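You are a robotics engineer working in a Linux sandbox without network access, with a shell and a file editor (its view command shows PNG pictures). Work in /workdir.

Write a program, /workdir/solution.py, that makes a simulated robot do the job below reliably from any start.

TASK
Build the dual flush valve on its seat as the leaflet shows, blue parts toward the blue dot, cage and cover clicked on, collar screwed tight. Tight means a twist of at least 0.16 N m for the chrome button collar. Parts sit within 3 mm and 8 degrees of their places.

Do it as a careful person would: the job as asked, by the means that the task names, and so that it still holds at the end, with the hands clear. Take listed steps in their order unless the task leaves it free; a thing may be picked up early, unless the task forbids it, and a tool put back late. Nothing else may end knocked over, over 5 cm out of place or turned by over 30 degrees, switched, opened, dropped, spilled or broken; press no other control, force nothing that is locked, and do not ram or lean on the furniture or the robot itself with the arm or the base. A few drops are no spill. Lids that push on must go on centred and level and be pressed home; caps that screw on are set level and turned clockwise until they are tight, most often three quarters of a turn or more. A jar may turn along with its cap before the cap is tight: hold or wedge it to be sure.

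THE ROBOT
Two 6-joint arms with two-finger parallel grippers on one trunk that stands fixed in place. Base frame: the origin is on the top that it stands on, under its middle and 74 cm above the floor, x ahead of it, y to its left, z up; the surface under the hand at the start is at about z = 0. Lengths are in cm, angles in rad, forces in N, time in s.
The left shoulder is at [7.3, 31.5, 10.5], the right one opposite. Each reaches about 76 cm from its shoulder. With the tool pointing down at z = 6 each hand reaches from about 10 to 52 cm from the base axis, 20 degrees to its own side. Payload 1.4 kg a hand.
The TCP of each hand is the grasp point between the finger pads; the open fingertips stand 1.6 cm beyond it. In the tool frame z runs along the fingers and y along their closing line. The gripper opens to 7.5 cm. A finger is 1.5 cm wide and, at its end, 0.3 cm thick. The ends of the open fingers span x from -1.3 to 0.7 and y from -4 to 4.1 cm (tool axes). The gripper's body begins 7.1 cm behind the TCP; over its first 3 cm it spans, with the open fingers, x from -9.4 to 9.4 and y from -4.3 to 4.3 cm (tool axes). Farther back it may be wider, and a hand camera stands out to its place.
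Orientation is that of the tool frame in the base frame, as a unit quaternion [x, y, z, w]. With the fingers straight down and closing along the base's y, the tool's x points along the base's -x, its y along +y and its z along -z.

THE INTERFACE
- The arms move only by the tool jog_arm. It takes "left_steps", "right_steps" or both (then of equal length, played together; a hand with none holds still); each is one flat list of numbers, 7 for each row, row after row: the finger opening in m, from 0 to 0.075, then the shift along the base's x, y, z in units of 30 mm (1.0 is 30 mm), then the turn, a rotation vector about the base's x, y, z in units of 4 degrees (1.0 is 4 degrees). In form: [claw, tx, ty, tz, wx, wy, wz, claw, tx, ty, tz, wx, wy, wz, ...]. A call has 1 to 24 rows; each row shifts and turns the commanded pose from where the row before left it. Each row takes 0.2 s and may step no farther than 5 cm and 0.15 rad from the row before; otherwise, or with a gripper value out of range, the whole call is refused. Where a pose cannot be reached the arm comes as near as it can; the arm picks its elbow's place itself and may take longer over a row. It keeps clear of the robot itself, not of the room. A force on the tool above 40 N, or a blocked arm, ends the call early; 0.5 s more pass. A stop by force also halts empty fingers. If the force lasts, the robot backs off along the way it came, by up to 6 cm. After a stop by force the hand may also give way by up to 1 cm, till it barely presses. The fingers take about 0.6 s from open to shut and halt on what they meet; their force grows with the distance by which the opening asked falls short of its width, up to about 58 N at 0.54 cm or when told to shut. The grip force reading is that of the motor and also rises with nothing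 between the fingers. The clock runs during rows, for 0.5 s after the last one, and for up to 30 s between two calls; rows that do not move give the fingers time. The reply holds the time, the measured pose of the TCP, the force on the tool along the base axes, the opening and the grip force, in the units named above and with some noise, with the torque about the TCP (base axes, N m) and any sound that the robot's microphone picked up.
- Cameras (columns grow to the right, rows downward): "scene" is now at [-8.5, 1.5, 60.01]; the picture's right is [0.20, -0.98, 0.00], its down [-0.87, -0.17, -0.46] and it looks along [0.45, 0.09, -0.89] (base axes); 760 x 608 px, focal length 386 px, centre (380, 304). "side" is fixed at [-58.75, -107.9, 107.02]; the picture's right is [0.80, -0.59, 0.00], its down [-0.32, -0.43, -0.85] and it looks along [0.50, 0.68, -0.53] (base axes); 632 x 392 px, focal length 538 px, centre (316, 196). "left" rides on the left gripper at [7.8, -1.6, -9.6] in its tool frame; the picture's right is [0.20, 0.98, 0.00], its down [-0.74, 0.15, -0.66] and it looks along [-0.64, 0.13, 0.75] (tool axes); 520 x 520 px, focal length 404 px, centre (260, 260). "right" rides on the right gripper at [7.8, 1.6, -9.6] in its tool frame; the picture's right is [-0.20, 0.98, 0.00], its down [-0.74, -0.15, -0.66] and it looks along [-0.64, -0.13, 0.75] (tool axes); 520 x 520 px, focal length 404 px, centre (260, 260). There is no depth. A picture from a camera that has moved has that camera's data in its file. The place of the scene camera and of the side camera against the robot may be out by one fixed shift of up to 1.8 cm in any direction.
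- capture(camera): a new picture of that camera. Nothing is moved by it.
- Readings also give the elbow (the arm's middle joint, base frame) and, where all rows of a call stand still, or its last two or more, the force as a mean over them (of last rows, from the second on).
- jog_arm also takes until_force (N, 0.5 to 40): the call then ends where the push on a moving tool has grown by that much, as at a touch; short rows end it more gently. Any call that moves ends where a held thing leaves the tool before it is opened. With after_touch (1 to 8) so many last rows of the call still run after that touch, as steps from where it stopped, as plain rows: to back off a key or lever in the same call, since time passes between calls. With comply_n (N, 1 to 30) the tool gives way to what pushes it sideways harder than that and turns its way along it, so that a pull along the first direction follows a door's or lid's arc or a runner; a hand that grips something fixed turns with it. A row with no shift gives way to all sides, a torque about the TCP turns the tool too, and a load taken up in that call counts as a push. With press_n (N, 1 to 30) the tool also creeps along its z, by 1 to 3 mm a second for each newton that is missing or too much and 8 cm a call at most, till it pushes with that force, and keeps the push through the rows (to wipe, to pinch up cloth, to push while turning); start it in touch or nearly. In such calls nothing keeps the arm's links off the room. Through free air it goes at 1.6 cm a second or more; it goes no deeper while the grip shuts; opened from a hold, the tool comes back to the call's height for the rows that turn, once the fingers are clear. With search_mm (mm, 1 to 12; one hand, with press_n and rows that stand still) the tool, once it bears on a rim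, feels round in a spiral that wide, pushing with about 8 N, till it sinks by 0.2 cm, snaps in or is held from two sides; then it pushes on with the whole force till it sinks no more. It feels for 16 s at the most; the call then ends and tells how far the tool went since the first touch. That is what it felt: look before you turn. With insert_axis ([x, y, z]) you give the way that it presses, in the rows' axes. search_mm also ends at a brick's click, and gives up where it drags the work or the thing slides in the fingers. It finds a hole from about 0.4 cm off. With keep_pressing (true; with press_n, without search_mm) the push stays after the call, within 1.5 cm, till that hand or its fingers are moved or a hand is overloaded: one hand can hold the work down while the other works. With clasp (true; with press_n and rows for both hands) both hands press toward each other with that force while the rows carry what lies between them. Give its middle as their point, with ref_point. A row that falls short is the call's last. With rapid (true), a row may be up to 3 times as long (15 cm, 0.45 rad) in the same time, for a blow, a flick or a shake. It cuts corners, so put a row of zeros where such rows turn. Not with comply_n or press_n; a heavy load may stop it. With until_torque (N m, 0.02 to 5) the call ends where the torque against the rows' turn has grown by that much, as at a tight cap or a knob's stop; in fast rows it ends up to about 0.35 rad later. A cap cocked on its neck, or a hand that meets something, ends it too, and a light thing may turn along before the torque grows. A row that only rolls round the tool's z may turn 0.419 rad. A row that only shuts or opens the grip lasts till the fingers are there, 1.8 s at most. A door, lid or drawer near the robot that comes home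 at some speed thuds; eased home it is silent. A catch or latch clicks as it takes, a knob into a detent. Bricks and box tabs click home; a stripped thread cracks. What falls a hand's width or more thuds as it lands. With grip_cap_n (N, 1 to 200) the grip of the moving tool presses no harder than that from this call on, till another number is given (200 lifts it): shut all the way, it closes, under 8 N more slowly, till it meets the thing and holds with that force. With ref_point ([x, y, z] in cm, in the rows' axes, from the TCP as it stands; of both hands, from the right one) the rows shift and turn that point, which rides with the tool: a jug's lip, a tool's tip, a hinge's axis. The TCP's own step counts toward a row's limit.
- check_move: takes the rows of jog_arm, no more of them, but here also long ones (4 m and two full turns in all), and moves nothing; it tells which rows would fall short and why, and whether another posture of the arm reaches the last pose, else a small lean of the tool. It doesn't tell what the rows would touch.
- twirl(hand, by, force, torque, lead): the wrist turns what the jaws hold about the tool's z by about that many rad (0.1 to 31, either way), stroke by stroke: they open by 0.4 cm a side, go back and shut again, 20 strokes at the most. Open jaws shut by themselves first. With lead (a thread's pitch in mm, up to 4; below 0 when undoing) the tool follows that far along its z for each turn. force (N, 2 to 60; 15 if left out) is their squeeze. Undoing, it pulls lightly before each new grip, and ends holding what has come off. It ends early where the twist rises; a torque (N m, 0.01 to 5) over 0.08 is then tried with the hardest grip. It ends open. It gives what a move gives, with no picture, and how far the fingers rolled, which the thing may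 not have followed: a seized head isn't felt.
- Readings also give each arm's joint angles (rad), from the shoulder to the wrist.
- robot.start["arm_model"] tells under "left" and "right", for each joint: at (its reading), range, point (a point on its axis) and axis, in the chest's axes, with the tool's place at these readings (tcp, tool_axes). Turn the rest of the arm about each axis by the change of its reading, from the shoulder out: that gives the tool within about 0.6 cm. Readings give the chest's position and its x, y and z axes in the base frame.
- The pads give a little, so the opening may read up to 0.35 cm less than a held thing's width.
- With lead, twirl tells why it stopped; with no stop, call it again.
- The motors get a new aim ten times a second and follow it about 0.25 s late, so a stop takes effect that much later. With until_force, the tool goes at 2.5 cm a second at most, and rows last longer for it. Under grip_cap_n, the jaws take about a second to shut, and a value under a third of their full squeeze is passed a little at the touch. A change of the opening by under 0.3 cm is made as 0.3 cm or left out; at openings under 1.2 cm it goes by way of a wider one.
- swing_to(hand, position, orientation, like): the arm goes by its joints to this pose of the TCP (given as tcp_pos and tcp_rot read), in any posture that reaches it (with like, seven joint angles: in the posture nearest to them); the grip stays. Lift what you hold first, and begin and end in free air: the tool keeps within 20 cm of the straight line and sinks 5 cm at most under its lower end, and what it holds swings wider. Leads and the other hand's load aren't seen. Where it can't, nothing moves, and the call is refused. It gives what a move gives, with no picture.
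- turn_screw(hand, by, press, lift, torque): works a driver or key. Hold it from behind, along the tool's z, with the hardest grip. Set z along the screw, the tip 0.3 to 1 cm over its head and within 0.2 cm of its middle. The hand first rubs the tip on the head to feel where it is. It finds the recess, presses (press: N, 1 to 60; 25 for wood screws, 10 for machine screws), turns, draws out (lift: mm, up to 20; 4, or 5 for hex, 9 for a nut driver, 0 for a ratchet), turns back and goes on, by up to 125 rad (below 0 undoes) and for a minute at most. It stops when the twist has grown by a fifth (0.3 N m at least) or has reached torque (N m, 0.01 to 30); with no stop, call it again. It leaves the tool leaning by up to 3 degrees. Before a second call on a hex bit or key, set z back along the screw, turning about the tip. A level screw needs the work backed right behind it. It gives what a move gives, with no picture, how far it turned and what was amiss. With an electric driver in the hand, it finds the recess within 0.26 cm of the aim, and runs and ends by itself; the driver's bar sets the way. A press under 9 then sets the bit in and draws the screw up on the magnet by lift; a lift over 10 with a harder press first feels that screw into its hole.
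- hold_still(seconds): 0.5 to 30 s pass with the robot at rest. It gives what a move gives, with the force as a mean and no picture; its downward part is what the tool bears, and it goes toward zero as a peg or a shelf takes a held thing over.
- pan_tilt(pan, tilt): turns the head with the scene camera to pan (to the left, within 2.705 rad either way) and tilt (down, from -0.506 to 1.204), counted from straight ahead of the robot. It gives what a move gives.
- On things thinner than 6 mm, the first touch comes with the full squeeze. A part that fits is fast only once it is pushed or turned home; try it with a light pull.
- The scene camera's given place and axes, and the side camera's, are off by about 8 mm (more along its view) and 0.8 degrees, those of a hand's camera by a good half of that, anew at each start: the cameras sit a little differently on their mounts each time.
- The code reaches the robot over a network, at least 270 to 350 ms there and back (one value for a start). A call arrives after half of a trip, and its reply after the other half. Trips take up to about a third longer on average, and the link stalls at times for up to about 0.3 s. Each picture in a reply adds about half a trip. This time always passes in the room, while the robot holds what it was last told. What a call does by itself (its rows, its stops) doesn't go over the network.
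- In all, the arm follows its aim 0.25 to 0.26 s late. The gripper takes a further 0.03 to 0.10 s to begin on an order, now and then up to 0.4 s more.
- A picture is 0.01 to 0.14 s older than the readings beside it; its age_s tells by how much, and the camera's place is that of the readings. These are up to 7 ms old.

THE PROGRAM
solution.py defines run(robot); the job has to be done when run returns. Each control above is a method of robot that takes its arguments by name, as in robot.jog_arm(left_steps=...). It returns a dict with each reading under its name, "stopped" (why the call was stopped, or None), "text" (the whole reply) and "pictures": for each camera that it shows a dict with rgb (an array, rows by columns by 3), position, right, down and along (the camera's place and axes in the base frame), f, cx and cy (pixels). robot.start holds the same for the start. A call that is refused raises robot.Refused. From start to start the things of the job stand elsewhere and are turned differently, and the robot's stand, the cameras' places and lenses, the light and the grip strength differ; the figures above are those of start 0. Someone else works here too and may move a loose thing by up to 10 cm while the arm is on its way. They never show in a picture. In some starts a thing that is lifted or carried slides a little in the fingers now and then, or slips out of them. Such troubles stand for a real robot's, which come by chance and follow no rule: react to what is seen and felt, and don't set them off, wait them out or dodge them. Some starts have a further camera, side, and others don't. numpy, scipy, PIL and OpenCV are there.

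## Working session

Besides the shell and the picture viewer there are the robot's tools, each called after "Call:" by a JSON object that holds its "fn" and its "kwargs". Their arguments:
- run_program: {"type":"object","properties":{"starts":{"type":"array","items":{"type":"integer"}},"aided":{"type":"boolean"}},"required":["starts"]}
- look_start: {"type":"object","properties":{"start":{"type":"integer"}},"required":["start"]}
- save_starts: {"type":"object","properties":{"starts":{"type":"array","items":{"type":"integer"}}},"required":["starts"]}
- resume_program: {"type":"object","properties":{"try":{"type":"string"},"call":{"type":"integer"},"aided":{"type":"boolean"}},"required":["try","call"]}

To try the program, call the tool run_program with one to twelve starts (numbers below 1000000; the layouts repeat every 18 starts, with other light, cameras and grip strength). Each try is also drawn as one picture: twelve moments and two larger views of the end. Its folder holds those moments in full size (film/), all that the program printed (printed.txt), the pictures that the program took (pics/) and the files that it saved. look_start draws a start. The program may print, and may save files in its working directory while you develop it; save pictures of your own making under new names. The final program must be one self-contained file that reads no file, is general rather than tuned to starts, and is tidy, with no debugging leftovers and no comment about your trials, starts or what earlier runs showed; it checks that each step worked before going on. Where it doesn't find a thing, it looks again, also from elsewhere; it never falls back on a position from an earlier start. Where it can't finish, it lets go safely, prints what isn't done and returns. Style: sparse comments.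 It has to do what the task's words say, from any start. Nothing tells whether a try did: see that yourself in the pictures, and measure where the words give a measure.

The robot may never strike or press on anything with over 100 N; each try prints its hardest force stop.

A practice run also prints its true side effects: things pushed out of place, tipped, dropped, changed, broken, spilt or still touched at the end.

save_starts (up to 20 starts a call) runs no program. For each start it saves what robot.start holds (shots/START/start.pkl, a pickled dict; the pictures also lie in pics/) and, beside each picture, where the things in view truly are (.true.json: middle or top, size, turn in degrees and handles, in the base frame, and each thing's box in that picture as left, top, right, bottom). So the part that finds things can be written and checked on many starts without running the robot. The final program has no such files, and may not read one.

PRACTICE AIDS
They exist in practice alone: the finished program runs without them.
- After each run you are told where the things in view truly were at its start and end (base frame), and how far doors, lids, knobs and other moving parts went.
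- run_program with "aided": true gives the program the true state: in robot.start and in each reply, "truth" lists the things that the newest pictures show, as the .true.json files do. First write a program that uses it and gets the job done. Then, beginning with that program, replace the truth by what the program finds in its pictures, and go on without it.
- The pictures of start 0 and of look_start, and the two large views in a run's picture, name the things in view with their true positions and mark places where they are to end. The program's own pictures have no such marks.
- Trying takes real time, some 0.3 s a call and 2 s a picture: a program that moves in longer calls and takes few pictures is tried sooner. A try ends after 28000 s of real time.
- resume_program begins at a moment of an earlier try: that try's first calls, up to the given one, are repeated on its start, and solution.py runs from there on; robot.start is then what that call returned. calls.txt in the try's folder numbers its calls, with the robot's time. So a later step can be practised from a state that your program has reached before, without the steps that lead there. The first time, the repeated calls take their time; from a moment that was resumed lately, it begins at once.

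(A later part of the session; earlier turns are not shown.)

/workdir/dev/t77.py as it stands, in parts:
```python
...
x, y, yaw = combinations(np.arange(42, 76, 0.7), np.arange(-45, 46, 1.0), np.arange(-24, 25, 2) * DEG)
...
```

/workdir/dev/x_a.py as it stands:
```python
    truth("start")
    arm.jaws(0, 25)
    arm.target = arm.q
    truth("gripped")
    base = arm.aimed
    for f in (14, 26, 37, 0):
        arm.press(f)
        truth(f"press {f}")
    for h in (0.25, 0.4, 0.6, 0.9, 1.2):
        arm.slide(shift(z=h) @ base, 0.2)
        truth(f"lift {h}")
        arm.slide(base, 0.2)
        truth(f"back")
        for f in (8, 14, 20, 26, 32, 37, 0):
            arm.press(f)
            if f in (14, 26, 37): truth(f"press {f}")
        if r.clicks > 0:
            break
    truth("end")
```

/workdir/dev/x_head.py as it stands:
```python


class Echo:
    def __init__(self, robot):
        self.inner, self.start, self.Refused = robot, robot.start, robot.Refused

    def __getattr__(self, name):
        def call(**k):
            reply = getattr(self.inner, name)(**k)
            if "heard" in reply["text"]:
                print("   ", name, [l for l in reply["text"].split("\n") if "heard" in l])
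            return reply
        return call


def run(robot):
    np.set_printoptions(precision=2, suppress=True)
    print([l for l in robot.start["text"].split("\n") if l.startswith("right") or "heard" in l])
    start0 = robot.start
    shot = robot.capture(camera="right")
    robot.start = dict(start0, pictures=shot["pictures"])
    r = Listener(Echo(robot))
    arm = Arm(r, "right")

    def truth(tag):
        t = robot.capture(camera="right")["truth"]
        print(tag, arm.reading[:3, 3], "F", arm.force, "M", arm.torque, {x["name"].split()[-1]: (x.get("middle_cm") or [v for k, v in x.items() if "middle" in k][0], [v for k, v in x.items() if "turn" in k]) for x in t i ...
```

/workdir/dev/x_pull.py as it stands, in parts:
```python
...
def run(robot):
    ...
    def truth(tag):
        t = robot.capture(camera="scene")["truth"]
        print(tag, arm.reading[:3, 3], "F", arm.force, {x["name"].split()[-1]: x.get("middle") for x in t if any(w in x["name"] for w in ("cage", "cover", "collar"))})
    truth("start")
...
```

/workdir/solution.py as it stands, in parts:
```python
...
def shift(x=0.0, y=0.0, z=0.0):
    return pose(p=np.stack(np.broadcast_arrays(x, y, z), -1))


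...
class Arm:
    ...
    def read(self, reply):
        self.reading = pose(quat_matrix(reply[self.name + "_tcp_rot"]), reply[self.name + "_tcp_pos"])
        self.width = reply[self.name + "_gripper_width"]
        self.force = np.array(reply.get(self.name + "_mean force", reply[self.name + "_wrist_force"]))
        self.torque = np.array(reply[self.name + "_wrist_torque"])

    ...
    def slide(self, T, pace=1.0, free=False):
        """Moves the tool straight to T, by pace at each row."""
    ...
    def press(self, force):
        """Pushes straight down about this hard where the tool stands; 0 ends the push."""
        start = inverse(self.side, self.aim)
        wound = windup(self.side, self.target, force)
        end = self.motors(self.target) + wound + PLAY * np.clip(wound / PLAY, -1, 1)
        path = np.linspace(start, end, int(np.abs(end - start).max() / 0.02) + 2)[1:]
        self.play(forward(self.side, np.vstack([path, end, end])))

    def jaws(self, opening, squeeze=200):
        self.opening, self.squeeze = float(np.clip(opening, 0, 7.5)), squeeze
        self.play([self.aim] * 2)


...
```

Call:
{"fn": "resume_program", "kwargs": {"try": "runs/071_start146", "call": 459, "aided": true}}

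```text
start 146: the program crashed; ended at 1229 s after 2 calls; force stops 0; side effects: none; picture: runs/074_start146/film.png
truly, at the start (base frame, cm): red valve washer middle [21.7, -11.9, 0.5], turned -60.0 degrees; grey lift tube middle [40.4, 26.6, 3.9], turned 131.0 degrees; blue float middle [34.4, 18.3, 2.1], turned -161.0 degrees; green float middle [47.6, -25.3, 1.3], turned -23.0 degrees; blue dotted button middle [25.2, 11.6, 1.1], turned 111.0 degrees; green dotted button middle [47.7, -9.5, 1.1], turned -178.0 degrees; valve cage middle [20.4, -43.2, 3.1], turned 108.0 degrees; grey valve cover middle [44.8, 13.5, 1.2], turned 109.0 degrees; chrome button collar middle [36.2, -19.9, 1.7], turned 6.0 degrees; valve leaflet middle [61.8, -4.5, 13.3], turned -91.0 degrees
truly, at the end (base frame, cm): red valve washer middle [33.3, -3.3, 2.9], turned -61.0 degrees; grey lift tube middle [33.3, -3.2, 6.7], turned 87.0 degrees; blue float middle [33.3, 1.8, 7.5], turned 137.0 degrees; green float middle [33.4, -8.2, 6.7], turned 55.0 degrees; blue push rod middle [33.3, -2.2, 14.1], turned -60.0 degrees; blue dotted button middle [25.2, 11.6, 1.1], turned 111.0 degrees; green push rod middle [33.3, -4.2, 14.1], turned -93.0 degrees; green dotted button middle [47.7, -9.5, 1.1], turned -178.0 degrees; valve cage middle [33.3, -3.2, 7.6], turned -90.0 degrees; grey valve cover middle [33.3, -3.2, 12.5], turned 90.0 degrees; chrome button collar middle [33.3, -3.2, 13.9], turned 49.0 degrees; valve leaflet middle [61.8, -4.5, 13.3], turned -91.0 degrees
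['right_tcp_pos: [33.54, -4.28, 15.06]', 'right_tcp_rot: [-0.491, 0.845, 0.101, 0.184]', 'right_wrist_force: [-0.9, -0.3, -1.0]', 'right_mean force: [-0.79, -0.29, -0.69]', 'right_wrist_torque: [0.02, 0.0, -0.01]', 'right_gripper_width: 7.5', 'right_finger_force: 0.0', 'right_joint angles: [0.731, 0.185, 0.0, 1.532, 1.016, 1.45, -0.295]', 'right_elbow: [11.08, -25.4, 36.51]', "right joints allow a turn about the tool's z of: [2.443, -1.745]"]
Traceback (most recent call last):
  File "solution.py", line 2695, in run
    truth("start")
    ~~~~~^^^^^^^^^
  File "solution.py", line 2694, in truth
    print(tag, arm.reading[:3, 3], "F", arm.force, "M", arm.torque, {x["name"].split()[-1]: (x.get("middle_cm") or [v for k, v in x.items() if "middle" in k][0], [v for k, v in x.items() if "turn" in k]) for x in t if any(w in x["name"] for w in ("cage", "cover", "collar"))})
                                                                                                                   ~~~~~~~~~~~~~~~~~~~~~~~~~~~~~~~~~~~~~~~~~~^^^
IndexError: list index out of range
```

```bash
cd /workdir && python3 - <<'E'
s=open('/workdir/dev/x_pull.py').read()
head=s[:s.index('    truth("start")')]
head=head.replace('x.get("middle")','(x["centre"], x["yaw"], x["tilt"])').replace('"F", arm.force,','"F", arm.force, "M", arm.torque,').replace('camera="scene"','camera="right"').replace('("cage", "cover", "collar")','("cover", "collar")')
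open('/workdir/dev/x_head.py','w').write(head)
open('/workdir/dev/x_a.py','w').write('''    truth("start")
    arm.jaws(0, 45)
    arm.target = arm.q
    truth("gripped")
    base = arm.aimed
    for f in (8, 14, 20, 26, 32, 37, 42, 0):
        arm.press(f)
        truth(f"press {f}")
    for h in (0.3, 0.5, 0.8, 1.1):
        arm.slide(shift(z=h) @ base, 0.2)
        truth(f"lift {h}")
        arm.slide(base, 0.2)
        truth(f"back")
        for f in (8, 14, 20, 26, 32, 37, 0):
            arm.press(f)
            if f in (14, 37): truth(f"press {f}")
        if r.clicks > 0:
            break
    truth("end")
''')
E
cat /tmp/final_070.py dev/x_head.py dev/x_a.py > solution.py
```

```text
(no output)
```

Call:
{"fn": "resume_program", "kwargs": {"try": "runs/071_start146", "call": 459, "aided": true}}

```text
start 146: the program ran to its end; ended at 1336 s after 73 calls; force stops 0; side effects: valve collar is still touched; picture: runs/075_start146/film.png
truly, at the start (base frame, cm): red valve washer middle [21.7, -11.9, 0.5], turned -60.0 degrees; grey lift tube middle [40.4, 26.6, 3.9], turned 131.0 degrees; blue float middle [34.4, 18.3, 2.1], turned -161.0 degrees; green float middle [47.6, -25.3, 1.3], turned -23.0 degrees; blue dotted button middle [25.2, 11.6, 1.1], turned 111.0 degrees; green dotted button middle [47.7, -9.5, 1.1], turned -178.0 degrees; valve cage middle [20.4, -43.2, 3.1], turned 108.0 degrees; grey valve cover middle [44.8, 13.5, 1.2], turned 109.0 degrees; chrome button collar middle [36.2, -19.9, 1.7], turned 6.0 degrees; valve leaflet middle [61.8, -4.5, 13.3], turned -91.0 degrees
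truly, at the end (base frame, cm): red valve washer middle [33.3, -3.3, 2.9], turned -61.0 degrees; grey lift tube middle [33.3, -3.2, 6.7], turned 87.0 degrees; blue float middle [33.3, 1.8, 7.5], turned 137.0 degrees; green float middle [33.4, -8.2, 6.7], turned 55.0 degrees; blue push rod middle [33.4, -2.1, 14.2], turned -60.0 degrees; blue dotted button middle [25.2, 11.6, 1.1], turned 111.0 degrees; green push rod middle [33.3, -4.1, 14.2], turned -91.0 degrees; green dotted button middle [47.7, -9.5, 1.1], turned -178.0 degrees; valve cage middle [33.3, -3.2, 7.6], turned -90.0 degrees; grey valve cover middle [33.3, -3.2, 12.6], turned 90.0 degrees; chrome button collar middle [33.3, -3.2, 14.0], turned 49.0 degrees; valve leaflet middle [61.8, -4.5, 13.3], turned -91.0 degrees
: ([33.3, -3.2, 12.7], 90.0, 0), 'collar': ([33.3, -3.2, 14.1], 49.0, 0)}
back [33.52 -4.28 15.05] F [1.  0.2 1.6] M [-0.02 -0.02  0.03] {'cover': ([33.3, -3.2, 12.5], 90.0, 0), 'collar': ([33.3, -3.2, 13.9], 49.0, 0)}
press 14 [33.46 -4.49 14.9 ] F [-0.33  0.27 12.72] M [ 0.1  -0.16  0.  ] {'cover': ([33.3, -3.2, 12.5], 90.0, 0), 'collar': ([33.3, -3.2, 13.9], 49.0, 0)}
press 37 [33.28 -4.77 14.04] F [ 0.66  1.53 32.13] M [ 0.06 -0.34 -0.08] {'cover': ([33.3, -3.2, 12.4], 90.0, 0), 'collar': ([33.3, -3.2, 13.8], 49.0, 0)}
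lift 0.5 [33.5  -4.25 15.37] F [-3.3 -3.  -2.5] M [ 0.   -0.07  0.04] {'cover': ([33.3, -3.2, 12.8], 90.0, 0), 'collar': ([33.3, -3.2, 14.2], 49.0, 0)}
back [33.53 -4.29 15.11] F [0.4 1.5 1. ] M [-0.03 -0.01 -0.03] {'cover': ([33.3, -3.2, 12.5], 90.0, 0), 'collar': ([33.3, -3.2, 14.0], 49.0, 0)}
press 14 [33.45 -4.45 14.86] F [ 0.33  0.49 13.47] M [ 0.13 -0.2   0.03] {'cover': ([33.3, -3.2, 12.5], 90.0, 0), 'collar': ([33.3, -3.2, 13.9], 49.0, 0)}
press 37 [33.28 -4.79 14.02] F [-0.54  1.19 30.24] M [ 0.14 -0.49 -0.01] {'cover': ([33.3, -3.2, 12.4], 90.0, 0), 'collar': ([33.3, -3.2, 13.8], 49.0, 0)}
lift 0.8 [33.57 -4.34 15.63] F [-3.  -1.4 -2.2] M [ 0.06 -0.03 -0.01] {'cover': ([33.3, -3.2, 13.1], 90.0, 0), 'collar': ([33.3, -3.2, 14.5], 49.0, 0)}
back [33.57 -4.32 15.09] F [2.  3.4 1.2] M [-0.05  0.01 -0.01] {'cover': ([33.3, -3.2, 12.5], 90.0, 0), 'collar': ([33.3, -3.2, 14.0], 49.0, 0)}
press 14 [33.46 -4.47 14.86] F [-0.04  0.15 14.39] M [ 0.12 -0.12  0.03] {'cover': ([33.3, -3.2, 12.5], 90.0, 0), 'collar': ([33.3, -3.2, 13.9], 49.0, 0)}
press 37 [33.3  -4.78 14.01] F [ 0.71  1.97 32.24] M [ 0.2  -0.4  -0.04] {'cover': ([33.3, -3.2, 12.4], 90.0, 0), 'collar': ([33.3, -3.2, 13.8], 49.0, 0)}
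lift 1.1 [33.52 -4.29 16.  ] F [-1.1 -1.9 -2. ] M [ 0.   -0.06  0.  ] {'cover': ([33.3, -3.2, 13.5], 90.0, 0), 'collar': ([33.3, -3.2, 14.9], 49.0, 0)}
back [33.53 -4.24 15.09] F [1.9 1.5 2.5] M [-0.02  0.    0.  ] {'cover': ([33.3, -3.2, 12.5], 90.0, 0), 'collar': ([33.3, -3.2, 14.0], 49.0, 0)}
press 14 [33.44 -4.49 14.87] F [ 0.6   0.63 14.64] M [-0.01 -0.07  0.01] {'cover': ([33.3, -3.2, 12.5], 90.0, 0), 'collar': ([33.3, -3.2, 13.9], 49.0, 0)}
press 37 [33.29 -4.77 14.01] F [ 1.57  2.64 31.42] M [ 0.07 -0.31 -0.04] {'cover': ([33.3, -3.2, 12.4], 90.0, 0), 'collar': ([33.3, -3.2, 13.8], 49.0, 0)}
end [33.56 -4.22 15.15] F [-1.04 -0.9  -1.38] M [ 0.02 -0.04 -0.03] {'cover': ([33.3, -3.2, 12.6], 90.0, 0), 'collar': ([33.3, -3.2, 14.0], 49.0, 0)}
```

```bash
cd /workdir && cut -c1-200 runs/075_start146/printed.txt | head -16; for r in runs/07[0]_*; do grep -B1 -A1 "heard: snap" $r/log.txt | grep -A1 snap | grep pressed | cut -c1-110 | tr '\n' '|'; echo; done
```

```text
['right_tcp_pos: [33.54, -4.28, 15.06]', 'right_tcp_rot: [-0.491, 0.845, 0.101, 0.184]', 'right_wrist_force: [-0.9, -0.3, -1.0]', 'right_mean force: [-0.79, -0.29, -0.69]', 'right_wrist_torque: [0.02,
start [33.54 -4.28 15.06] F [-0.79 -0.29 -0.69] M [ 0.02  0.   -0.01] {'cover': ([33.3, -3.2, 12.5], 90.0, 0), 'collar': ([33.3, -3.2, 13.9], 49.0, 0)}
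gripped [33.54 -4.29 15.07] F [-1.07 -0.58 -0.41] M [-0.05 -0.03 -0.05] {'cover': ([33.3, -3.2, 12.5], 90.0, 0), 'collar': ([33.3, -3.2, 13.9], 49.0, 0)}
press 8 [33.5  -4.37 14.97] F [-1.83 -0.35  6.97] M [ 0.07 -0.16  0.02] {'cover': ([33.3, -3.2, 12.5], 90.0, 0), 'collar': ([33.3, -3.2, 13.9], 49.0, 0)}
press 14 [33.45 -4.44 14.89] F [-0.23  0.24 13.83] M [ 0.02 -0.13  0.03] {'cover': ([33.3, -3.2, 12.5], 90.0, 0), 'collar': ([33.3, -3.2, 13.9], 49.0, 0)}
press 20 [33.35 -4.53 14.8 ] F [-0.55  0.44 19.37] M [ 0.08 -0.18 -0.01] {'cover': ([33.3, -3.2, 12.5], 90.0, 0), 'collar': ([33.3, -3.2, 13.9], 49.0, 0)}
press 26 [33.3  -4.67 14.16] F [-0.23  0.49 22.58] M [ 0.19 -0.56 -0.14] {'cover': ([33.3, -3.2, 12.4], 90.0, 0), 'collar': ([33.3, -3.2, 13.8], 49.0, 0)}
press 32 [33.27 -4.72 14.08] F [ 0.18  1.55 28.52] M [ 0.18 -0.44 -0.02] {'cover': ([33.3, -3.2, 12.4], 90.0, 0), 'collar': ([33.3, -3.2, 13.8], 49.0, 0)}
press 37 [33.27 -4.77 14.04] F [ 0.23  1.48 32.2 ] M [ 0.12 -0.47 -0.06] {'cover': ([33.3, -3.2, 12.4], 90.0, 0), 'collar': ([33.3, -3.2, 13.8], 49.0, 0)}
press 42 [33.26 -4.8  13.97] F [-0.35  2.16 36.07] M [ 0.07 -0.34 -0.03] {'cover': ([33.3, -3.2, 12.4], 90.0, 0), 'collar': ([33.3, -3.2, 13.8], 49.0, 0)}
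press 0 [33.55 -4.29 14.95] F [-1.37 -0.85 -1.96] M [ 0.03 -0.07 -0.02] {'cover': ([33.3, -3.2, 12.4], 90.0, 0), 'collar': ([33.3, -3.2, 13.8], 49.0, 0)}
lift 0.3 [33.57 -4.3  15.25] F [-1.2 -0.9 -0.5] M [ 0.04 -0.03  0.02] {'cover': ([33.3, -3.2, 12.7], 90.0, 0), 'collar': ([33.3, -3.2, 14.1], 49.0, 0)}
back [33.52 -4.28 15.05] F [1.  0.2 1.6] M [-0.02 -0.02  0.03] {'cover': ([33.3, -3.2, 12.5], 90.0, 0), 'collar': ([33.3, -3.2, 13.9], 49.0, 0)}
press 14 [33.46 -4.49 14.9 ] F [-0.33  0.27 12.72] M [ 0.1  -0.16  0.  ] {'cover': ([33.3, -3.2, 12.5], 90.0, 0), 'collar': ([33.3, -3.2, 13.9], 49.0, 0)}
press 37 [33.28 -4.77 14.04] F [ 0.66  1.53 32.13] M [ 0.06 -0.34 -0.08] {'cover': ([33.3, -3.2, 12.4], 90.0, 0), 'collar': ([33.3, -3.2, 13.8], 49.0, 0)}
lift 0.5 [33.5  -4.25 15.37] F [-3.3 -3.  -2.5] M [ 0.   -0.07  0.04] {'cover': ([33.3, -3.2, 12.8], 90.0, 0), 'collar': ([33.3, -3.2, 14.2], 49.0, 0)}
[164]   pressed {'force': 32} [-4.4 -3.5 -8.5mm -1.3 1.6 0.1deg] F [ 2.1   2.07 22.38] M [ 0.16 -0.14 -0.02] w|[263]   pressed {'force': 26} [-3.4 3.3 -7.8mm 1.4 1.1 -0.3deg] F [ 1.09  0.3  20.02] M [-0.41  0.15 -0.11] w |
[152]   pressed {'force': 32} [-2.3 -6.8 -10.8mm -2.2 0.9 0.0deg] F [ 2.49  3.11 24.12] M [ 0.03 -0.18 -0.01] |[240]   pressed {'force': 26} [-3.1 3.3 -6.5mm 1.0 1.2 -0.2deg] F [ 2.26 -1.18 21.01] M [-0.17  0.19 -0.13] w |
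[170]   pressed {'force': 37} [-3.9 4.4 -8.7mm 1.8 1.6 0.2deg] F [ 1.03 -1.62 25.46] M [-0.12 -0.31  0.01] w 5|[263]   pressed {'force': 26} [-1.6 2.6 -5.9mm 0.8 1.0 0.0deg] F [ 1.73 -0.57 24.07] M [-0.1   0.08 -0.02] w 4|
[180]   pressed {'force': 32} [-2.4 -5.9 -8.1mm -2.2 1.3 -0.2deg] F [ 2.82  2.76 23.67] M [ 0.   -0.07  0.09] |[279]   pressed {'force': 32} [-4.9 3.3 -13.6mm 1.4 1.9 -0.2deg] F [ 0.51 -1.75 24.66] M [-0.12  0.15 -0.01] w|
[160]   pressed {'force': 32} [-3.4 5.9 -8.5mm 2.2 1.6 0.0deg] F [ 2.94 -3.04 22.54] M [-0.14 -0.13  0.01] w 5|[241]   pressed {'force': 32} [-3.2 3.8 -10.6mm 1.6 1.7 -0.0deg] F [ 1.74 -1.52 25.28] M [-0.25  0.   -0.08] w|
[184]   pressed {'force': 32} [-5.3 -1.2 -6.9mm -0.3 2.1 -0.1deg] F [ 1.17  0.42 24.73] M [-0.12 -0.25 -0.04] |[283]   pressed {'force': 26} [-3.5 -1.1 -5.7mm -0.2 1.5 -0.1deg] F [ 1.18  0.38 22.04] M [-0.08 -0.29  0.01] |
[172]   pressed {'force': 32} [-2.4 -5.0 -12.6mm -2.4 1.2 -0.2deg] F [ 1.29  3.52 24.9 ] M [ 0.01 -0.23 -0.15]|[264]   pressed {'force': 32} [-4.7 2.4 -12.3mm 1.0 2.2 -0.4deg] F [ 1.98 -2.34 25.35] M [-0.04  0.09 -0.05] w|
[149]   pressed {'force': 32} [-4.3 4.1 -7.9mm 1.6 1.7 -0.2deg] F [ 3.48 -3.46 22.09] M [ 0.14 -0.1  -0.02] w |[244]   pressed {'force': 32} [-2.1 4.0 -10.1mm 1.5 1.3 0.1deg] F [ 1.9  -1.66 25.51] M [-0.09 -0.18 -0.02] w |
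[158]   pressed {'force': 32} [-2.9 4.4 -7.2mm 1.5 1.5 0.1deg] F [ 3.59 -1.33 24.13] M [-0.26  0.04 -0.1 ] w 5|[249]   pressed {'force': 26} [-1.8 2.9 -5.9mm 0.8 1.0 0.1deg] F [ 0.01 -0.16 22.85] M [-0.11 -0.28  0.03] w 4|
[160]   pressed {'force': 32} [-3.2 -5.4 -10.4mm -1.9 1.2 0.2deg] F [ 0.65  4.65 23.23] M [-0.29 -0.11 -0.09] |[245]   pressed {'force': 32} [-2.6 3.5 -9.4mm 1.4 1.4 -0.1deg] F [-0.94 -0.02 23.14] M [-0.1  -0.4   0.03] w |
[149]   pressed {'force': 32} [-4.5 -3.8 -7.7mm -1.0 1.5 -0.1deg] F [-0.4   0.91 21.94] M [ 0.28 -0.64 -0.11] |[233]   pressed {'force': 32} [-2.3 3.8 -13.7mm 1.8 1.6 -0.4deg] F [ 1.25 -1.9  25.09] M [ 0.01 -0.19 -0.04] w|
[156]   pressed {'force': 32} [-4.1 3.3 -6.3mm 1.0 1.8 0.1deg] F [ 0.68 -1.65 25.41] M [-0.02 -0.55  0.09] w 5|[244]   pressed {'force': 26} [-2.8 1.8 -6.3mm 0.8 1.3 0.1deg] F [ 2.08 -1.26 24.47] M [ 0.24 -0.05  0.02] w 4|
```

```bash
cd /workdir && cut -c1-200 runs/051_start51/log.txt | head -50; grep -l "heard: .*pop" runs/*/log.txt runs/*/printed.txt
```

```text
[492] VIEW [0.09, 0.63] [0.6 -13.1 0.1mm 2.2 0.5 -0.3deg]
[496]   pressed {'force': 8} [-0.7 1.1 1.2mm 0.2 0.1 -0.1deg] F [-0.37  0.    9.29] M [ 0.17 -0.2   0.02] w 5.57
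[497]   pressed {'force': 14} [-1.4 1.8 0.1mm 0.4 0.4 -0.2deg] F [-0.82  0.02 14.12] M [ 0.07 -0.16  0.03] w 5.57
[498]   pressed {'force': 20} [-2.6 2.5 -1.8mm 0.8 0.8 -0.3deg] F [-0.14 -0.38 18.49] M [-0.03 -0.17  0.  ] w 5.57
[499]   pressed {'force': 26} [-3.9 3.5 -6.6mm 1.5 1.5 -0.3deg] F [ 0.86 -0.65 21.36] M [-0.14 -0.17  0.01] w 5.57
[500]   pressed {'force': 32} [-4.3 4.3 -8.3mm 1.8 1.8 -0.4deg] F [ 1.73 -2.15 26.23] M [-0.03 -0.03 -0.01] w 5.57
[501]   pressed {'force': 37} [-5.0 4.5 -9.6mm 2.0 2.0 -0.4deg] F [ 2.13 -1.87 29.14] M [-0.05 -0.1  -0.04] w 5.57
[502]   pressed {'force': 42} [-8.3 8.8 -25.4mm 4.3 4.4 -0.1deg] F [ 2.9  -3.57 27.92] M [-0.14 -0.14  0.05] w 5.59
[510]   pressed {'force': 8} [-1.0 0.4 -2.0mm 0.2 0.4 0.0deg] F [-1.79  0.28  8.01] M [ 0.17 -0.21  0.02] w 5.59
[511]   pressed {'force': 14} [-1.7 1.5 -3.6mm 0.5 0.8 -0.2deg] F [-0.72 -1.11 14.13] M [ 0.03 -0.16  0.  ] w 5.59
[512]   pressed {'force': 20} [-2.9 2.1 -4.5mm 0.8 1.1 -0.1deg] F [-0.05 -1.26 18.56] M [-0.01 -0.16  0.02] w 5.59
[513]   pressed {'force': 26} [-4.1 2.9 -9.8mm 1.5 1.8 -0.2deg] F [ 0.28 -1.47 20.81] M [ 0.   -0.16  0.03] w 5.59
[514]   pressed {'force': 32} [-5.6 2.9 -10.8mm 1.7 2.1 -0.3deg] F [ 0.72 -1.82 25.12] M [-0.05 -0.19  0.01] w 5.59
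[515]   pressed {'force': 37} [-7.3 4.5 -19.0mm 2.8 3.5 -0.3deg] F [ 2.52 -4.23 25.83] M [ 0.   -0.14  0.04] w 5.59
[516]   pressed {'force': 42} [-7.8 4.5 -19.9mm 2.9 3.6 -0.4deg] F [ 2.7  -3.53 29.66] M [ 0.01 -0.28  0.03] w 5.59
[524]   pressed {'force': 8} [-0.5 0.9 -1.7mm 0.1 0.3 0.0deg] F [ 0.09 -0.05  8.32] M [ 0.01  0.18 -0.02] w 5.57
[525]   pressed {'force': 14} [-1.4 1.6 -2.5mm 0.4 0.6 0.1deg] F [ 0.75 -0.44 14.19] M [ 0.06  0.13 -0.01] w 5.57
[526]   pressed {'force': 20} [-2.1 2.2 -3.4mm 0.5 1.0 -0.0deg] F [ 0.89 -1.04 18.61] M [ 0.05  0.11 -0.01] w 5.57
[527]   pressed {'force': 26} [-3.5 3.1 -8.8mm 1.2 1.7 -0.1deg] F [ 1.02 -0.93 21.92] M [ 0.   -0.05  0.  ] w 5.57
[528]   pressed {'force': 32} [-4.2 3.0 -9.7mm 1.3 1.8 -0.2deg] F [ 1.26 -0.79 26.06] M [-0.07 -0.11  0.  ] w 5.57
[529]   pressed {'force': 37} [-4.7 3.2 -10.1mm 1.5 1.9 -0.3deg] F [ 2.2  -1.5  28.99] M [-0.04 -0.14 -0.02] w 5.57
[530]   pressed {'force': 42} [-6.4 6.0 -18.6mm 2.5 3.1 -0.2deg] F [ 3.26 -3.4  29.38] M [ 0.01 -0.23  0.05] w 5.59
[538]   pressed {'force': 8} [-0.9 0.3 -1.7mm 0.2 0.4 -0.1deg] F [ 0.25 -1.56 10.56] M [0.12 0.   0.01] w 5.57
[539]   pressed {'force': 14} [-2.1 0.9 -2.7mm 0.4 0.7 -0.2deg] F [-0.05 -0.53 13.25] M [ 0.04 -0.11  0.03] w 5.57
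[540]   pressed {'force': 20} [-3.6 1.9 -4.1mm 0.7 1.0 -0.2deg] F [ 1.15 -2.06 18.26] M [ 0.2  -0.05  0.01] w 5.57
[541]   pressed {'force': 26} [-4.3 2.4 -8.8mm 1.2 1.7 -0.4deg] F [ 1.26 -1.63 22.09] M [ 0.14 -0.12  0.  ] w 5.57
[542]   pressed {'force': 32} [-4.7 2.3 -9.7mm 1.4 1.8 -0.4deg] F [ 1.56 -2.67 26.5 ] M [ 0.05 -0.1   0.07] w 5.57
[543]   pressed {'force': 37} [-5.2 2.8 -10.6mm 1.3 2.1 -0.4deg] F [ 0.83 -2.53 28.63] M [-0.01 -0.18 -0.01] w 5.57
[544]   pressed {'force': 42} [-5.7 2.9 -11.5mm 1.5 2.3 -0.4deg] F [ 2.43 -3.01 31.62] M [-0.03 -0.1  -0.12] w 5.57
[552]   pressed {'force': 8} [-0.5 1.0 -1.7mm 0.2 0.3 0.1deg] F [-0.58  0.34  7.89] M [0.02 0.04 0.  ] w 5.59
[553]   pressed {'force': 14} [-1.4 1.9 -2.9mm 0.4 0.6 0.0deg] F [ 0.1  -1.08 14.21] M [ 0.05 -0.06  0.03] w 5.59
[554]   pressed {'force': 20} [-2.1 2.4 -3.9mm 0.6 0.9 -0.1deg] F [ 0.46 -0.7  17.76] M [ 0.04 -0.11  0.01] w 5.59
[555]   pressed {'force': 26} [-3.6 3.0 -8.8mm 1.3 1.7 0.0deg] F [ 0.94 -1.43 21.37] M [-0.01 -0.14  0.01] w 5.59
[556]   pressed {'force': 32} [-4.4 2.8 -9.7mm 1.4 1.9 -0.2deg] F [ 1.31 -1.24 24.82] M [-0.04 -0.12 -0.01] w 5.59
[557]   pressed {'force': 37} [-5.4 4.6 -17.7mm 2.5 3.2 -0.1deg] F [ 2.76 -3.73 27.26] M [ 0.01 -0.21  0.01] w 5.59
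[558]   pressed {'force': 42} [-6.5 4.3 -18.2mm 2.5 3.3 -0.1deg] F [ 3.71 -4.18 30.03] M [ 0.03 -0.23  0.  ] w 5.59
[566]   pressed {'force': 8} [-1.2 0.2 -1.4mm 0.0 0.3 -0.2deg] F [ 0.51 -2.23  9.68] M [ 0.27 -0.14  0.05] w 5.59
[567]   pressed {'force': 14} [-2.2 1.1 -2.5mm 0.4 0.7 -0.2deg] F [-1.27 -3.07 13.16] M [ 0.24 -0.19  0.07] w 5.59
[568]   pressed {'force': 20} [-3.5 1.1 -4.1mm 0.5 1.1 -0.5deg] F [-1.4  -1.65 16.81] M [ 0.11 -0.25  0.04] w 5.57
[569]   pressed {'force': 26} [-4.9 2.1 -9.4mm 1.2 1.9 -0.4deg] F [ 0.35 -2.27 20.38] M [ 0.12 -0.26  0.02] w 5.57
[570]   pressed {'force': 32} [-5.3 2.3 -10.4mm 1.4 2.1 -0.5deg] F [ 0.8  -2.86 24.18] M [ 0.06 -0.21 -0.06] w 5.59
[571]   pressed {'force': 37} [-6.0 2.7 -12.0mm 1.5 2.4 -0.5deg] F [ 2.68 -4.16 26.73] M [ 0.02 -0.1  -0.02] w 5.59
[572]    REPLY stopped in row 3 (left hand): the force on the tool passed its limit at 40 N (the readings are from after the stop); the commanded pose is now the measured one ['stops so far: 1, the ha
[572] TROUBLE the left arm stopped short (stopped in row 3 (left hand): the force on the tool passed its limit at 40 N (the readings are from after the stop); the commanded pose is now the measured on
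[580]   pressed {'force': 8} [-0.7 0.3 -1.7mm 0.1 0.3 -0.0deg] F [ 1.18 -1.16  9.08] M [ 0.02  0.01 -0.02] w 5.57
[581]   pressed {'force': 14} [-1.5 1.8 -2.8mm 0.3 0.5 0.0deg] F [ 0.57 -0.59 13.82] M [0.03 0.   0.04] w 5.57
[582]   pressed {'force': 20} [-2.1 2.5 -3.9mm 0.5 0.9 -0.1deg] F [-0.07 -0.01 17.55] M [-0.04 -0.12  0.02] w 5.57
[583]   pressed {'force': 26} [-3.4 3.3 -9.1mm 1.3 1.6 -0.1deg] F [ 0.32 -0.79 20.45] M [-0.13 -0.16  0.03] w 5.57
[584]   pressed {'force': 32} [-4.1 4.5 -10.8mm 1.5 2.0 -0.1deg] F [ 1.57 -2.68 25.12] M [ 0.01 -0.1   0.  ] w 5.57
[585]   pressed {'force': 37} [-5.1 4.2 -11.4mm 1.6 2.0 -0.3deg] F [ 2.3  -2.37 28.93] M [-0.06 -0.12 -0.02] w 5.57
runs/026_start0/log.txt
runs/028_start0/log.txt
runs/030_start0/log.txt
runs/031_start0/log.txt
runs/042_start22/log.txt
runs/043_start28/log.txt
runs/043_start29/log.txt
runs/043_start30/log.txt
runs/050_start51/log.txt
runs/053_start79/log.txt
runs/068_start110/log.txt
```

```bash
cd /workdir && for r in 026_start0 028_start0 030_start0 031_start0 042_start22 043_start28 043_start29 043_start30 050_start51 051_start51 053_start79 068_start110; do echo "== $r"; grep -n "heard\|=====" runs/$r/log.txt | cut -c1-90 | sed 's/REPLY None//; s/ \+/ /g' | tr '\n' '|'; echo; done; grep -B6 -A6 "pop" runs/043_start2[89]/log.txt runs/042_start22/log.txt runs/043_start30/log.txt -h | cut -c1-170
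```

```text
== 026_start0
2:[408] ['heard: pop']|4:[409] ['heard: snap']|7:[411] ['heard: pop, pop']|12:[416] ['heard: snap']|
== 028_start0
13:[418] ['heard: pop']|14:[418] wrench {'F': array([4., 0., 0.])} [2.3 -0.8 1.3mm -0.5 -0.4 -0.2deg] F [-5.03 -|
== 030_start0
72:[529] ['heard: pop']|73:[529] twist {'twist': 1.3} [-3.2 -1.8 -2.9mm 3.1 1.3 -13.4deg] F [ 1.5 2.43 11.5 ] |
== 031_start0
1:[503] ['heard: pop']|2:[504] ['heard: snap']|7:[519] ['heard: pop']|
== 042_start22
6:[42] ===== washer 99s|35:[79] ===== lift tube 147s|49:[99] ===== cage 166s|83:[151] ['heard: snap']|87:[156] ===== blue float 244s|111:[186] ['left hand out of reach, approached as far as the arm can: row 1 |
== 043_start28
7:[44] ===== washer 132s|35:[94] ===== lift tube 202s|56:[124] ===== cage 248s|101:[199] ['heard: snap']|105:[204] ===== blue float 376s|120:[225] ===== green float 418s|140:[254] ===== cover 473s|159:[280] ['heard: snap']|163:[285] ===== blue push rod 530s|202:[341] ===== green push rod 631s|220:[367] ===== collar 685s|298:[495] ===== blue button 1004s|300:[496] ['heard: pop']|
== 043_start29
14:[64] ===== washer 167s|35:[92] ===== lift tube 215s|56:[122] ===== cage 263s|108:[228] ['heard: snap']|112:[233] ===== blue float 467s|133:[269] ===== green float 525s|149:[292] ===== cover 559s|176:[328] ['heard: snap']|180:[333] ===== blue push rod 641s|196:[358] ===== green push rod 685s|219:[391] ===== collar 730s|297:[515] ===== blue button 1086s|299:[516] REPLY stopped in row 13 (right hand): the held thing left the tool; the comma|302:[519] ['heard: pop']|331:[562] ['heard: thud']|
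== 043_start30
7:[47] ===== washer 144s|22:[70] ===== lift tube 181s|45:[99] ===== cage 222s|99:[199] ['heard: snap']|103:[204] ===== blue float 423s|117:[224] ===== green float 462s|138:[254] ===== cover 521s|155:[275] ['heard: snap']|159:[280] ===== blue push rod 563s|177:[308] ===== green push rod 643s|194:[331] ===== collar 678s|272:[459] ===== blue button 1023s|274:[460] ['heard: pop']|
== 050_start51
7:[45] ===== washer 193s|24:[70] ===== lift tube 227s|41:[93] ===== cage 264s|75:[146] ['heard: snap']|80:[151] ===== blue float 389s|103:[185] ===== green float 450s|121:[212] ===== cover 495s|151:[246] ['heard: snap']|156:[251] ===== blue push rod 555s|186:[298] ===== green push rod 617s|212:[335] ===== collar 678s|284:[458] ['heard: pop']|304:[490] ===== blue button 981s|
== 051_start51
79:[644] ['heard: snap', 'stops so far: 1, the hardest at 40 N']|81:[647] ===== blue button 742s|106:[676] ===== green button 783s|
== 053_start79
7:[46] ===== washer 202s|25:[71] ===== lift tube 233s|41:[96] ===== cage 271s|72:[143] ['heard: snap']|77:[148] ===== blue float 371s|92:[172] ===== green float 412s|111:[198] ['heard: pop']|
== 068_start110
7:[44] ===== washer 266s|35:[80] ===== lift tube 327s|50:[104] ===== cage 366s|89:[173] ['heard: snap']|94:[178] ===== blue float 552s|114:[203] ===== green float 602s|130:[228] ===== cover 655s|161:[285] ['heard: snap']|166:[290] ===== blue push rod 774s|184:[318] ===== green push rod 838s|200:[340] ===== collar 873s|282:[471] ===== blue button 1186s|329:[522] ['heard: pop, thud']|
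[490]   turn {'turned': 1119} [1.7 -1.8 -1.8mm -0.8 0.4 3.2deg] F [-2.7  0.3  0.9] M [-0.08 -0.09  0.43] w 5.63
[491]   turn {'turned': 1125} [1.2 -1.1 -1.7mm -0.7 0.4 2.7deg] F [-1.6 -1.3 -0.3] M [0.03 0.03 0.39] w 5.63
[495] placed collar own 0.53/244 base 0.60/99
[495]   result collar [-0.0 0.1 0.1mm -0.2 0.1 -0.0deg]
[495] ===== blue button 1004s
[495] plan blue button left cost 0.9+1.3 tilt 25 tcp z 3.21 at [43.51 16.88  0.  ]  []
[496]    REPLY None ['heard: pop']
[497] inspect blue button score 0.51 edges 0.66 119 moved [11.4 16.1 0.9mm 0.8 -0.3 -3.9deg] z 0.09
[497] plan blue button left cost 1.2+1.3 tilt 25 tcp z 3.21 at [44.65 18.49  0.09]  []
[499] inspect blue button score 0.35 edges 0.51 113 moved [20.2 15.5 1.3mm -1.0 -0.0 -15.5deg] z 0.22
[499] plan blue button left cost 0.5+7.0 tilt -5 tcp z 2.61 at [46.68 20.05  0.22]  [(array([27., 41.]), np.float64(1.0))]
[501] inspect blue button score 0.20 edges 0.28 80 moved [-2.1 -1.9 3.8mm 0.3 0.1 1.3deg] z 0.60
[501] TROUBLE the blue button is not where it was seen
--
[510]   turn {'turned': 1092} [-1.7 -0.3 -0.2mm -0.4 -0.2 2.5deg] F [ 2.2 -1.3  4.7] M [0.1  0.13 0.31] w 5.66
[511]   turn {'turned': 1098} [1.0 0.6 -0.3mm -0.3 -0.6 2.2deg] F [ 2.5 -0.9  4.2] M [0.17 0.14 0.27] w 5.62
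[515] placed collar own 0.48/262 base 0.65/179
[515]   result collar [0.2 0.0 -0.1mm 0.1 0.1 0.0deg]
[515] ===== blue button 1086s
[515] plan blue button right cost 0.6+0.5 tilt 20 tcp z 3.22 at [ 24.85 -12.17   0.  ]  []
[516]    REPLY stopped in row 13 (right hand): the held thing left the tool; the commanded pose is now the measured one ['heard: pop', 'stopped in row 13 (right hand): th
[516] TROUBLE the right arm stopped short (stopped in row 13 (right hand): the held thing left the tool; the commanded pose is now the measured one)
[518] plan blue button right cost 3.4+0.7 tilt 15 tcp z 3.23 at [ 24.85 -12.17   0.  ]  []
[519]    REPLY None ['heard: pop']
[520] inspect blue button score 0.37 edges 0.38 92 moved [-10.4 12.3 -2.7mm 0.3 -0.6 9.5deg] z -0.27
[520] plan blue button right cost 3.1+0.6 tilt 25 tcp z 3.21 at [ 23.81 -10.94  -0.27]  []
[522] inspect blue button score 0.27 edges 0.31 81 moved [-1.8 -0.2 2.5mm -0.2 0.4 -11.0deg] z -0.01
[522] TROUBLE the blue button is not where it was seen
[528] search {'low': {'blue button': 0.47}}
[530] search {'low': {'blue button': 0.5}}
--
[180]   settle {'q': array([  7.7, -20.2,  25.7, -51.1,  14.3,   8.1]), 'run_up': array([ 12., -12.,  28., -24.,  12.,  12.])} [6.2 -4.5 -0.3mm -1.1 -2.4 0.2deg] F [ 4.8 
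[182] held blue float own 0.05/122 0.07/57 base 0.07/196 0.69/301 grip [-1.1 -1.7 3.2mm -0.3 1.1 0.1deg] local [-3.1 -3.4 -4.9mm -0.2 -0.8 0.3deg]
[182]   hover blue float [7.4 -3.0 1.0mm 0.1 -1.8 0.0deg]
[183]   settle {'q': array([  0.6,   1.8,   2.1, -26.1,  12.4, -10. ]), 'run_up': array([ 12., -12.,  28., -24.,  12.,  12.])} [7.5 -2.6 -0.3mm -0.3 -1.6 -0.4deg] F [ 6.5
[184]   settle {'q': array([  3.7,  -2.3,  13.5, -32.5,  17.9,  -3.4]), 'run_up': array([ 12., -12.,  28., -24.,  12.,  12.])} [6.6 -1.7 -2.2mm 0.0 -1.6 -0.2deg] F [ 5.6 
[185]   settle {'q': array([  8.7,  26.3,  80.9, -35.2,  33.3,   8.4]), 'run_up': array([ 12., -12.,  28., -24.,  12.,  12.])} [-5.1 10.0 -27.7mm 4.1 2.1 0.3deg] F [10.6 
[186]    REPLY None ['left hand out of reach, approached as far as the arm can: row 1 (row 1: joint 4 at its end (1 is at the shoulder); short by 2.0 cm and 0.035 rad)', 
[186] TROUBLE the left arm stopped short (out of reach)
[186] TROUBLE the left arm cannot reach that far
[186] TROUBLE the left arm cannot reach that far
[186] TROUBLE the left arm cannot reach that far
[187]    REPLY stopped in row 1 (left hand): the held thing left the tool; the commanded pose is now the measured one ['stopped in row 1 (left hand): the held thing left 
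[187] TROUBLE the right arm stopped short (stopped in row 1 (left hand): the held thing left the tool; the commanded pose is now the measured one)
--
[454]   turn {'turned': 1116} [2.8 -1.0 0.7mm -0.7 -0.2 1.8deg] F [ 0.7 -2.9  2.3] M [ 0.11 -0.01  0.22] w 5.55
[455]   turn {'turned': 1122} [2.8 -1.4 0.4mm -1.0 0.2 4.2deg] F [-0.5 -1.4  3.6] M [-0.01 -0.08  0.61] w 5.58
[459] placed collar own 0.52/245 base 0.71/151
[459]   result collar [-0.2 0.1 0.1mm -0.0 0.3 -0.0deg]
[459] ===== blue button 1023s
[459] plan blue button left cost 0.8+1.4 tilt 25 tcp z 3.21 at [18.46  4.01  0.  ]  []
[460]    REPLY None ['heard: pop']
[461] inspect blue button score 0.67 edges 0.72 83 moved [-3.9 -0.9 2.6mm 0.4 0.2 0.0deg] z 0.26
[464]   reach {} [0.6 0.3 -0.3mm 0.4 -0.3 0.4deg] F [-0.3 -0.6  1.3] M [0.03 0.   0.  ] w 4.19
[465]   gripped {}  F [-0.31  0.14  0.65] M [-0.03  0.   -0.02] w 1.89
[471] SLIP blue button 0.31 -> 0.32 [-4.1 -0.1 7.5mm 0.7 -0.3 0.1deg]
[471] held blue button own 0.37/72 0.44/20 base 0.72/136 0.52/57 grip [3.2 -0.2 -4.1mm -0.2 -0.3 0.5deg] local [2.4 0.4 2.4mm -0.0 -0.0 0.1deg]
[471]   hover blue button [1.7 -1.5 15.1mm -0.5 -1.2 -0.7deg]
```

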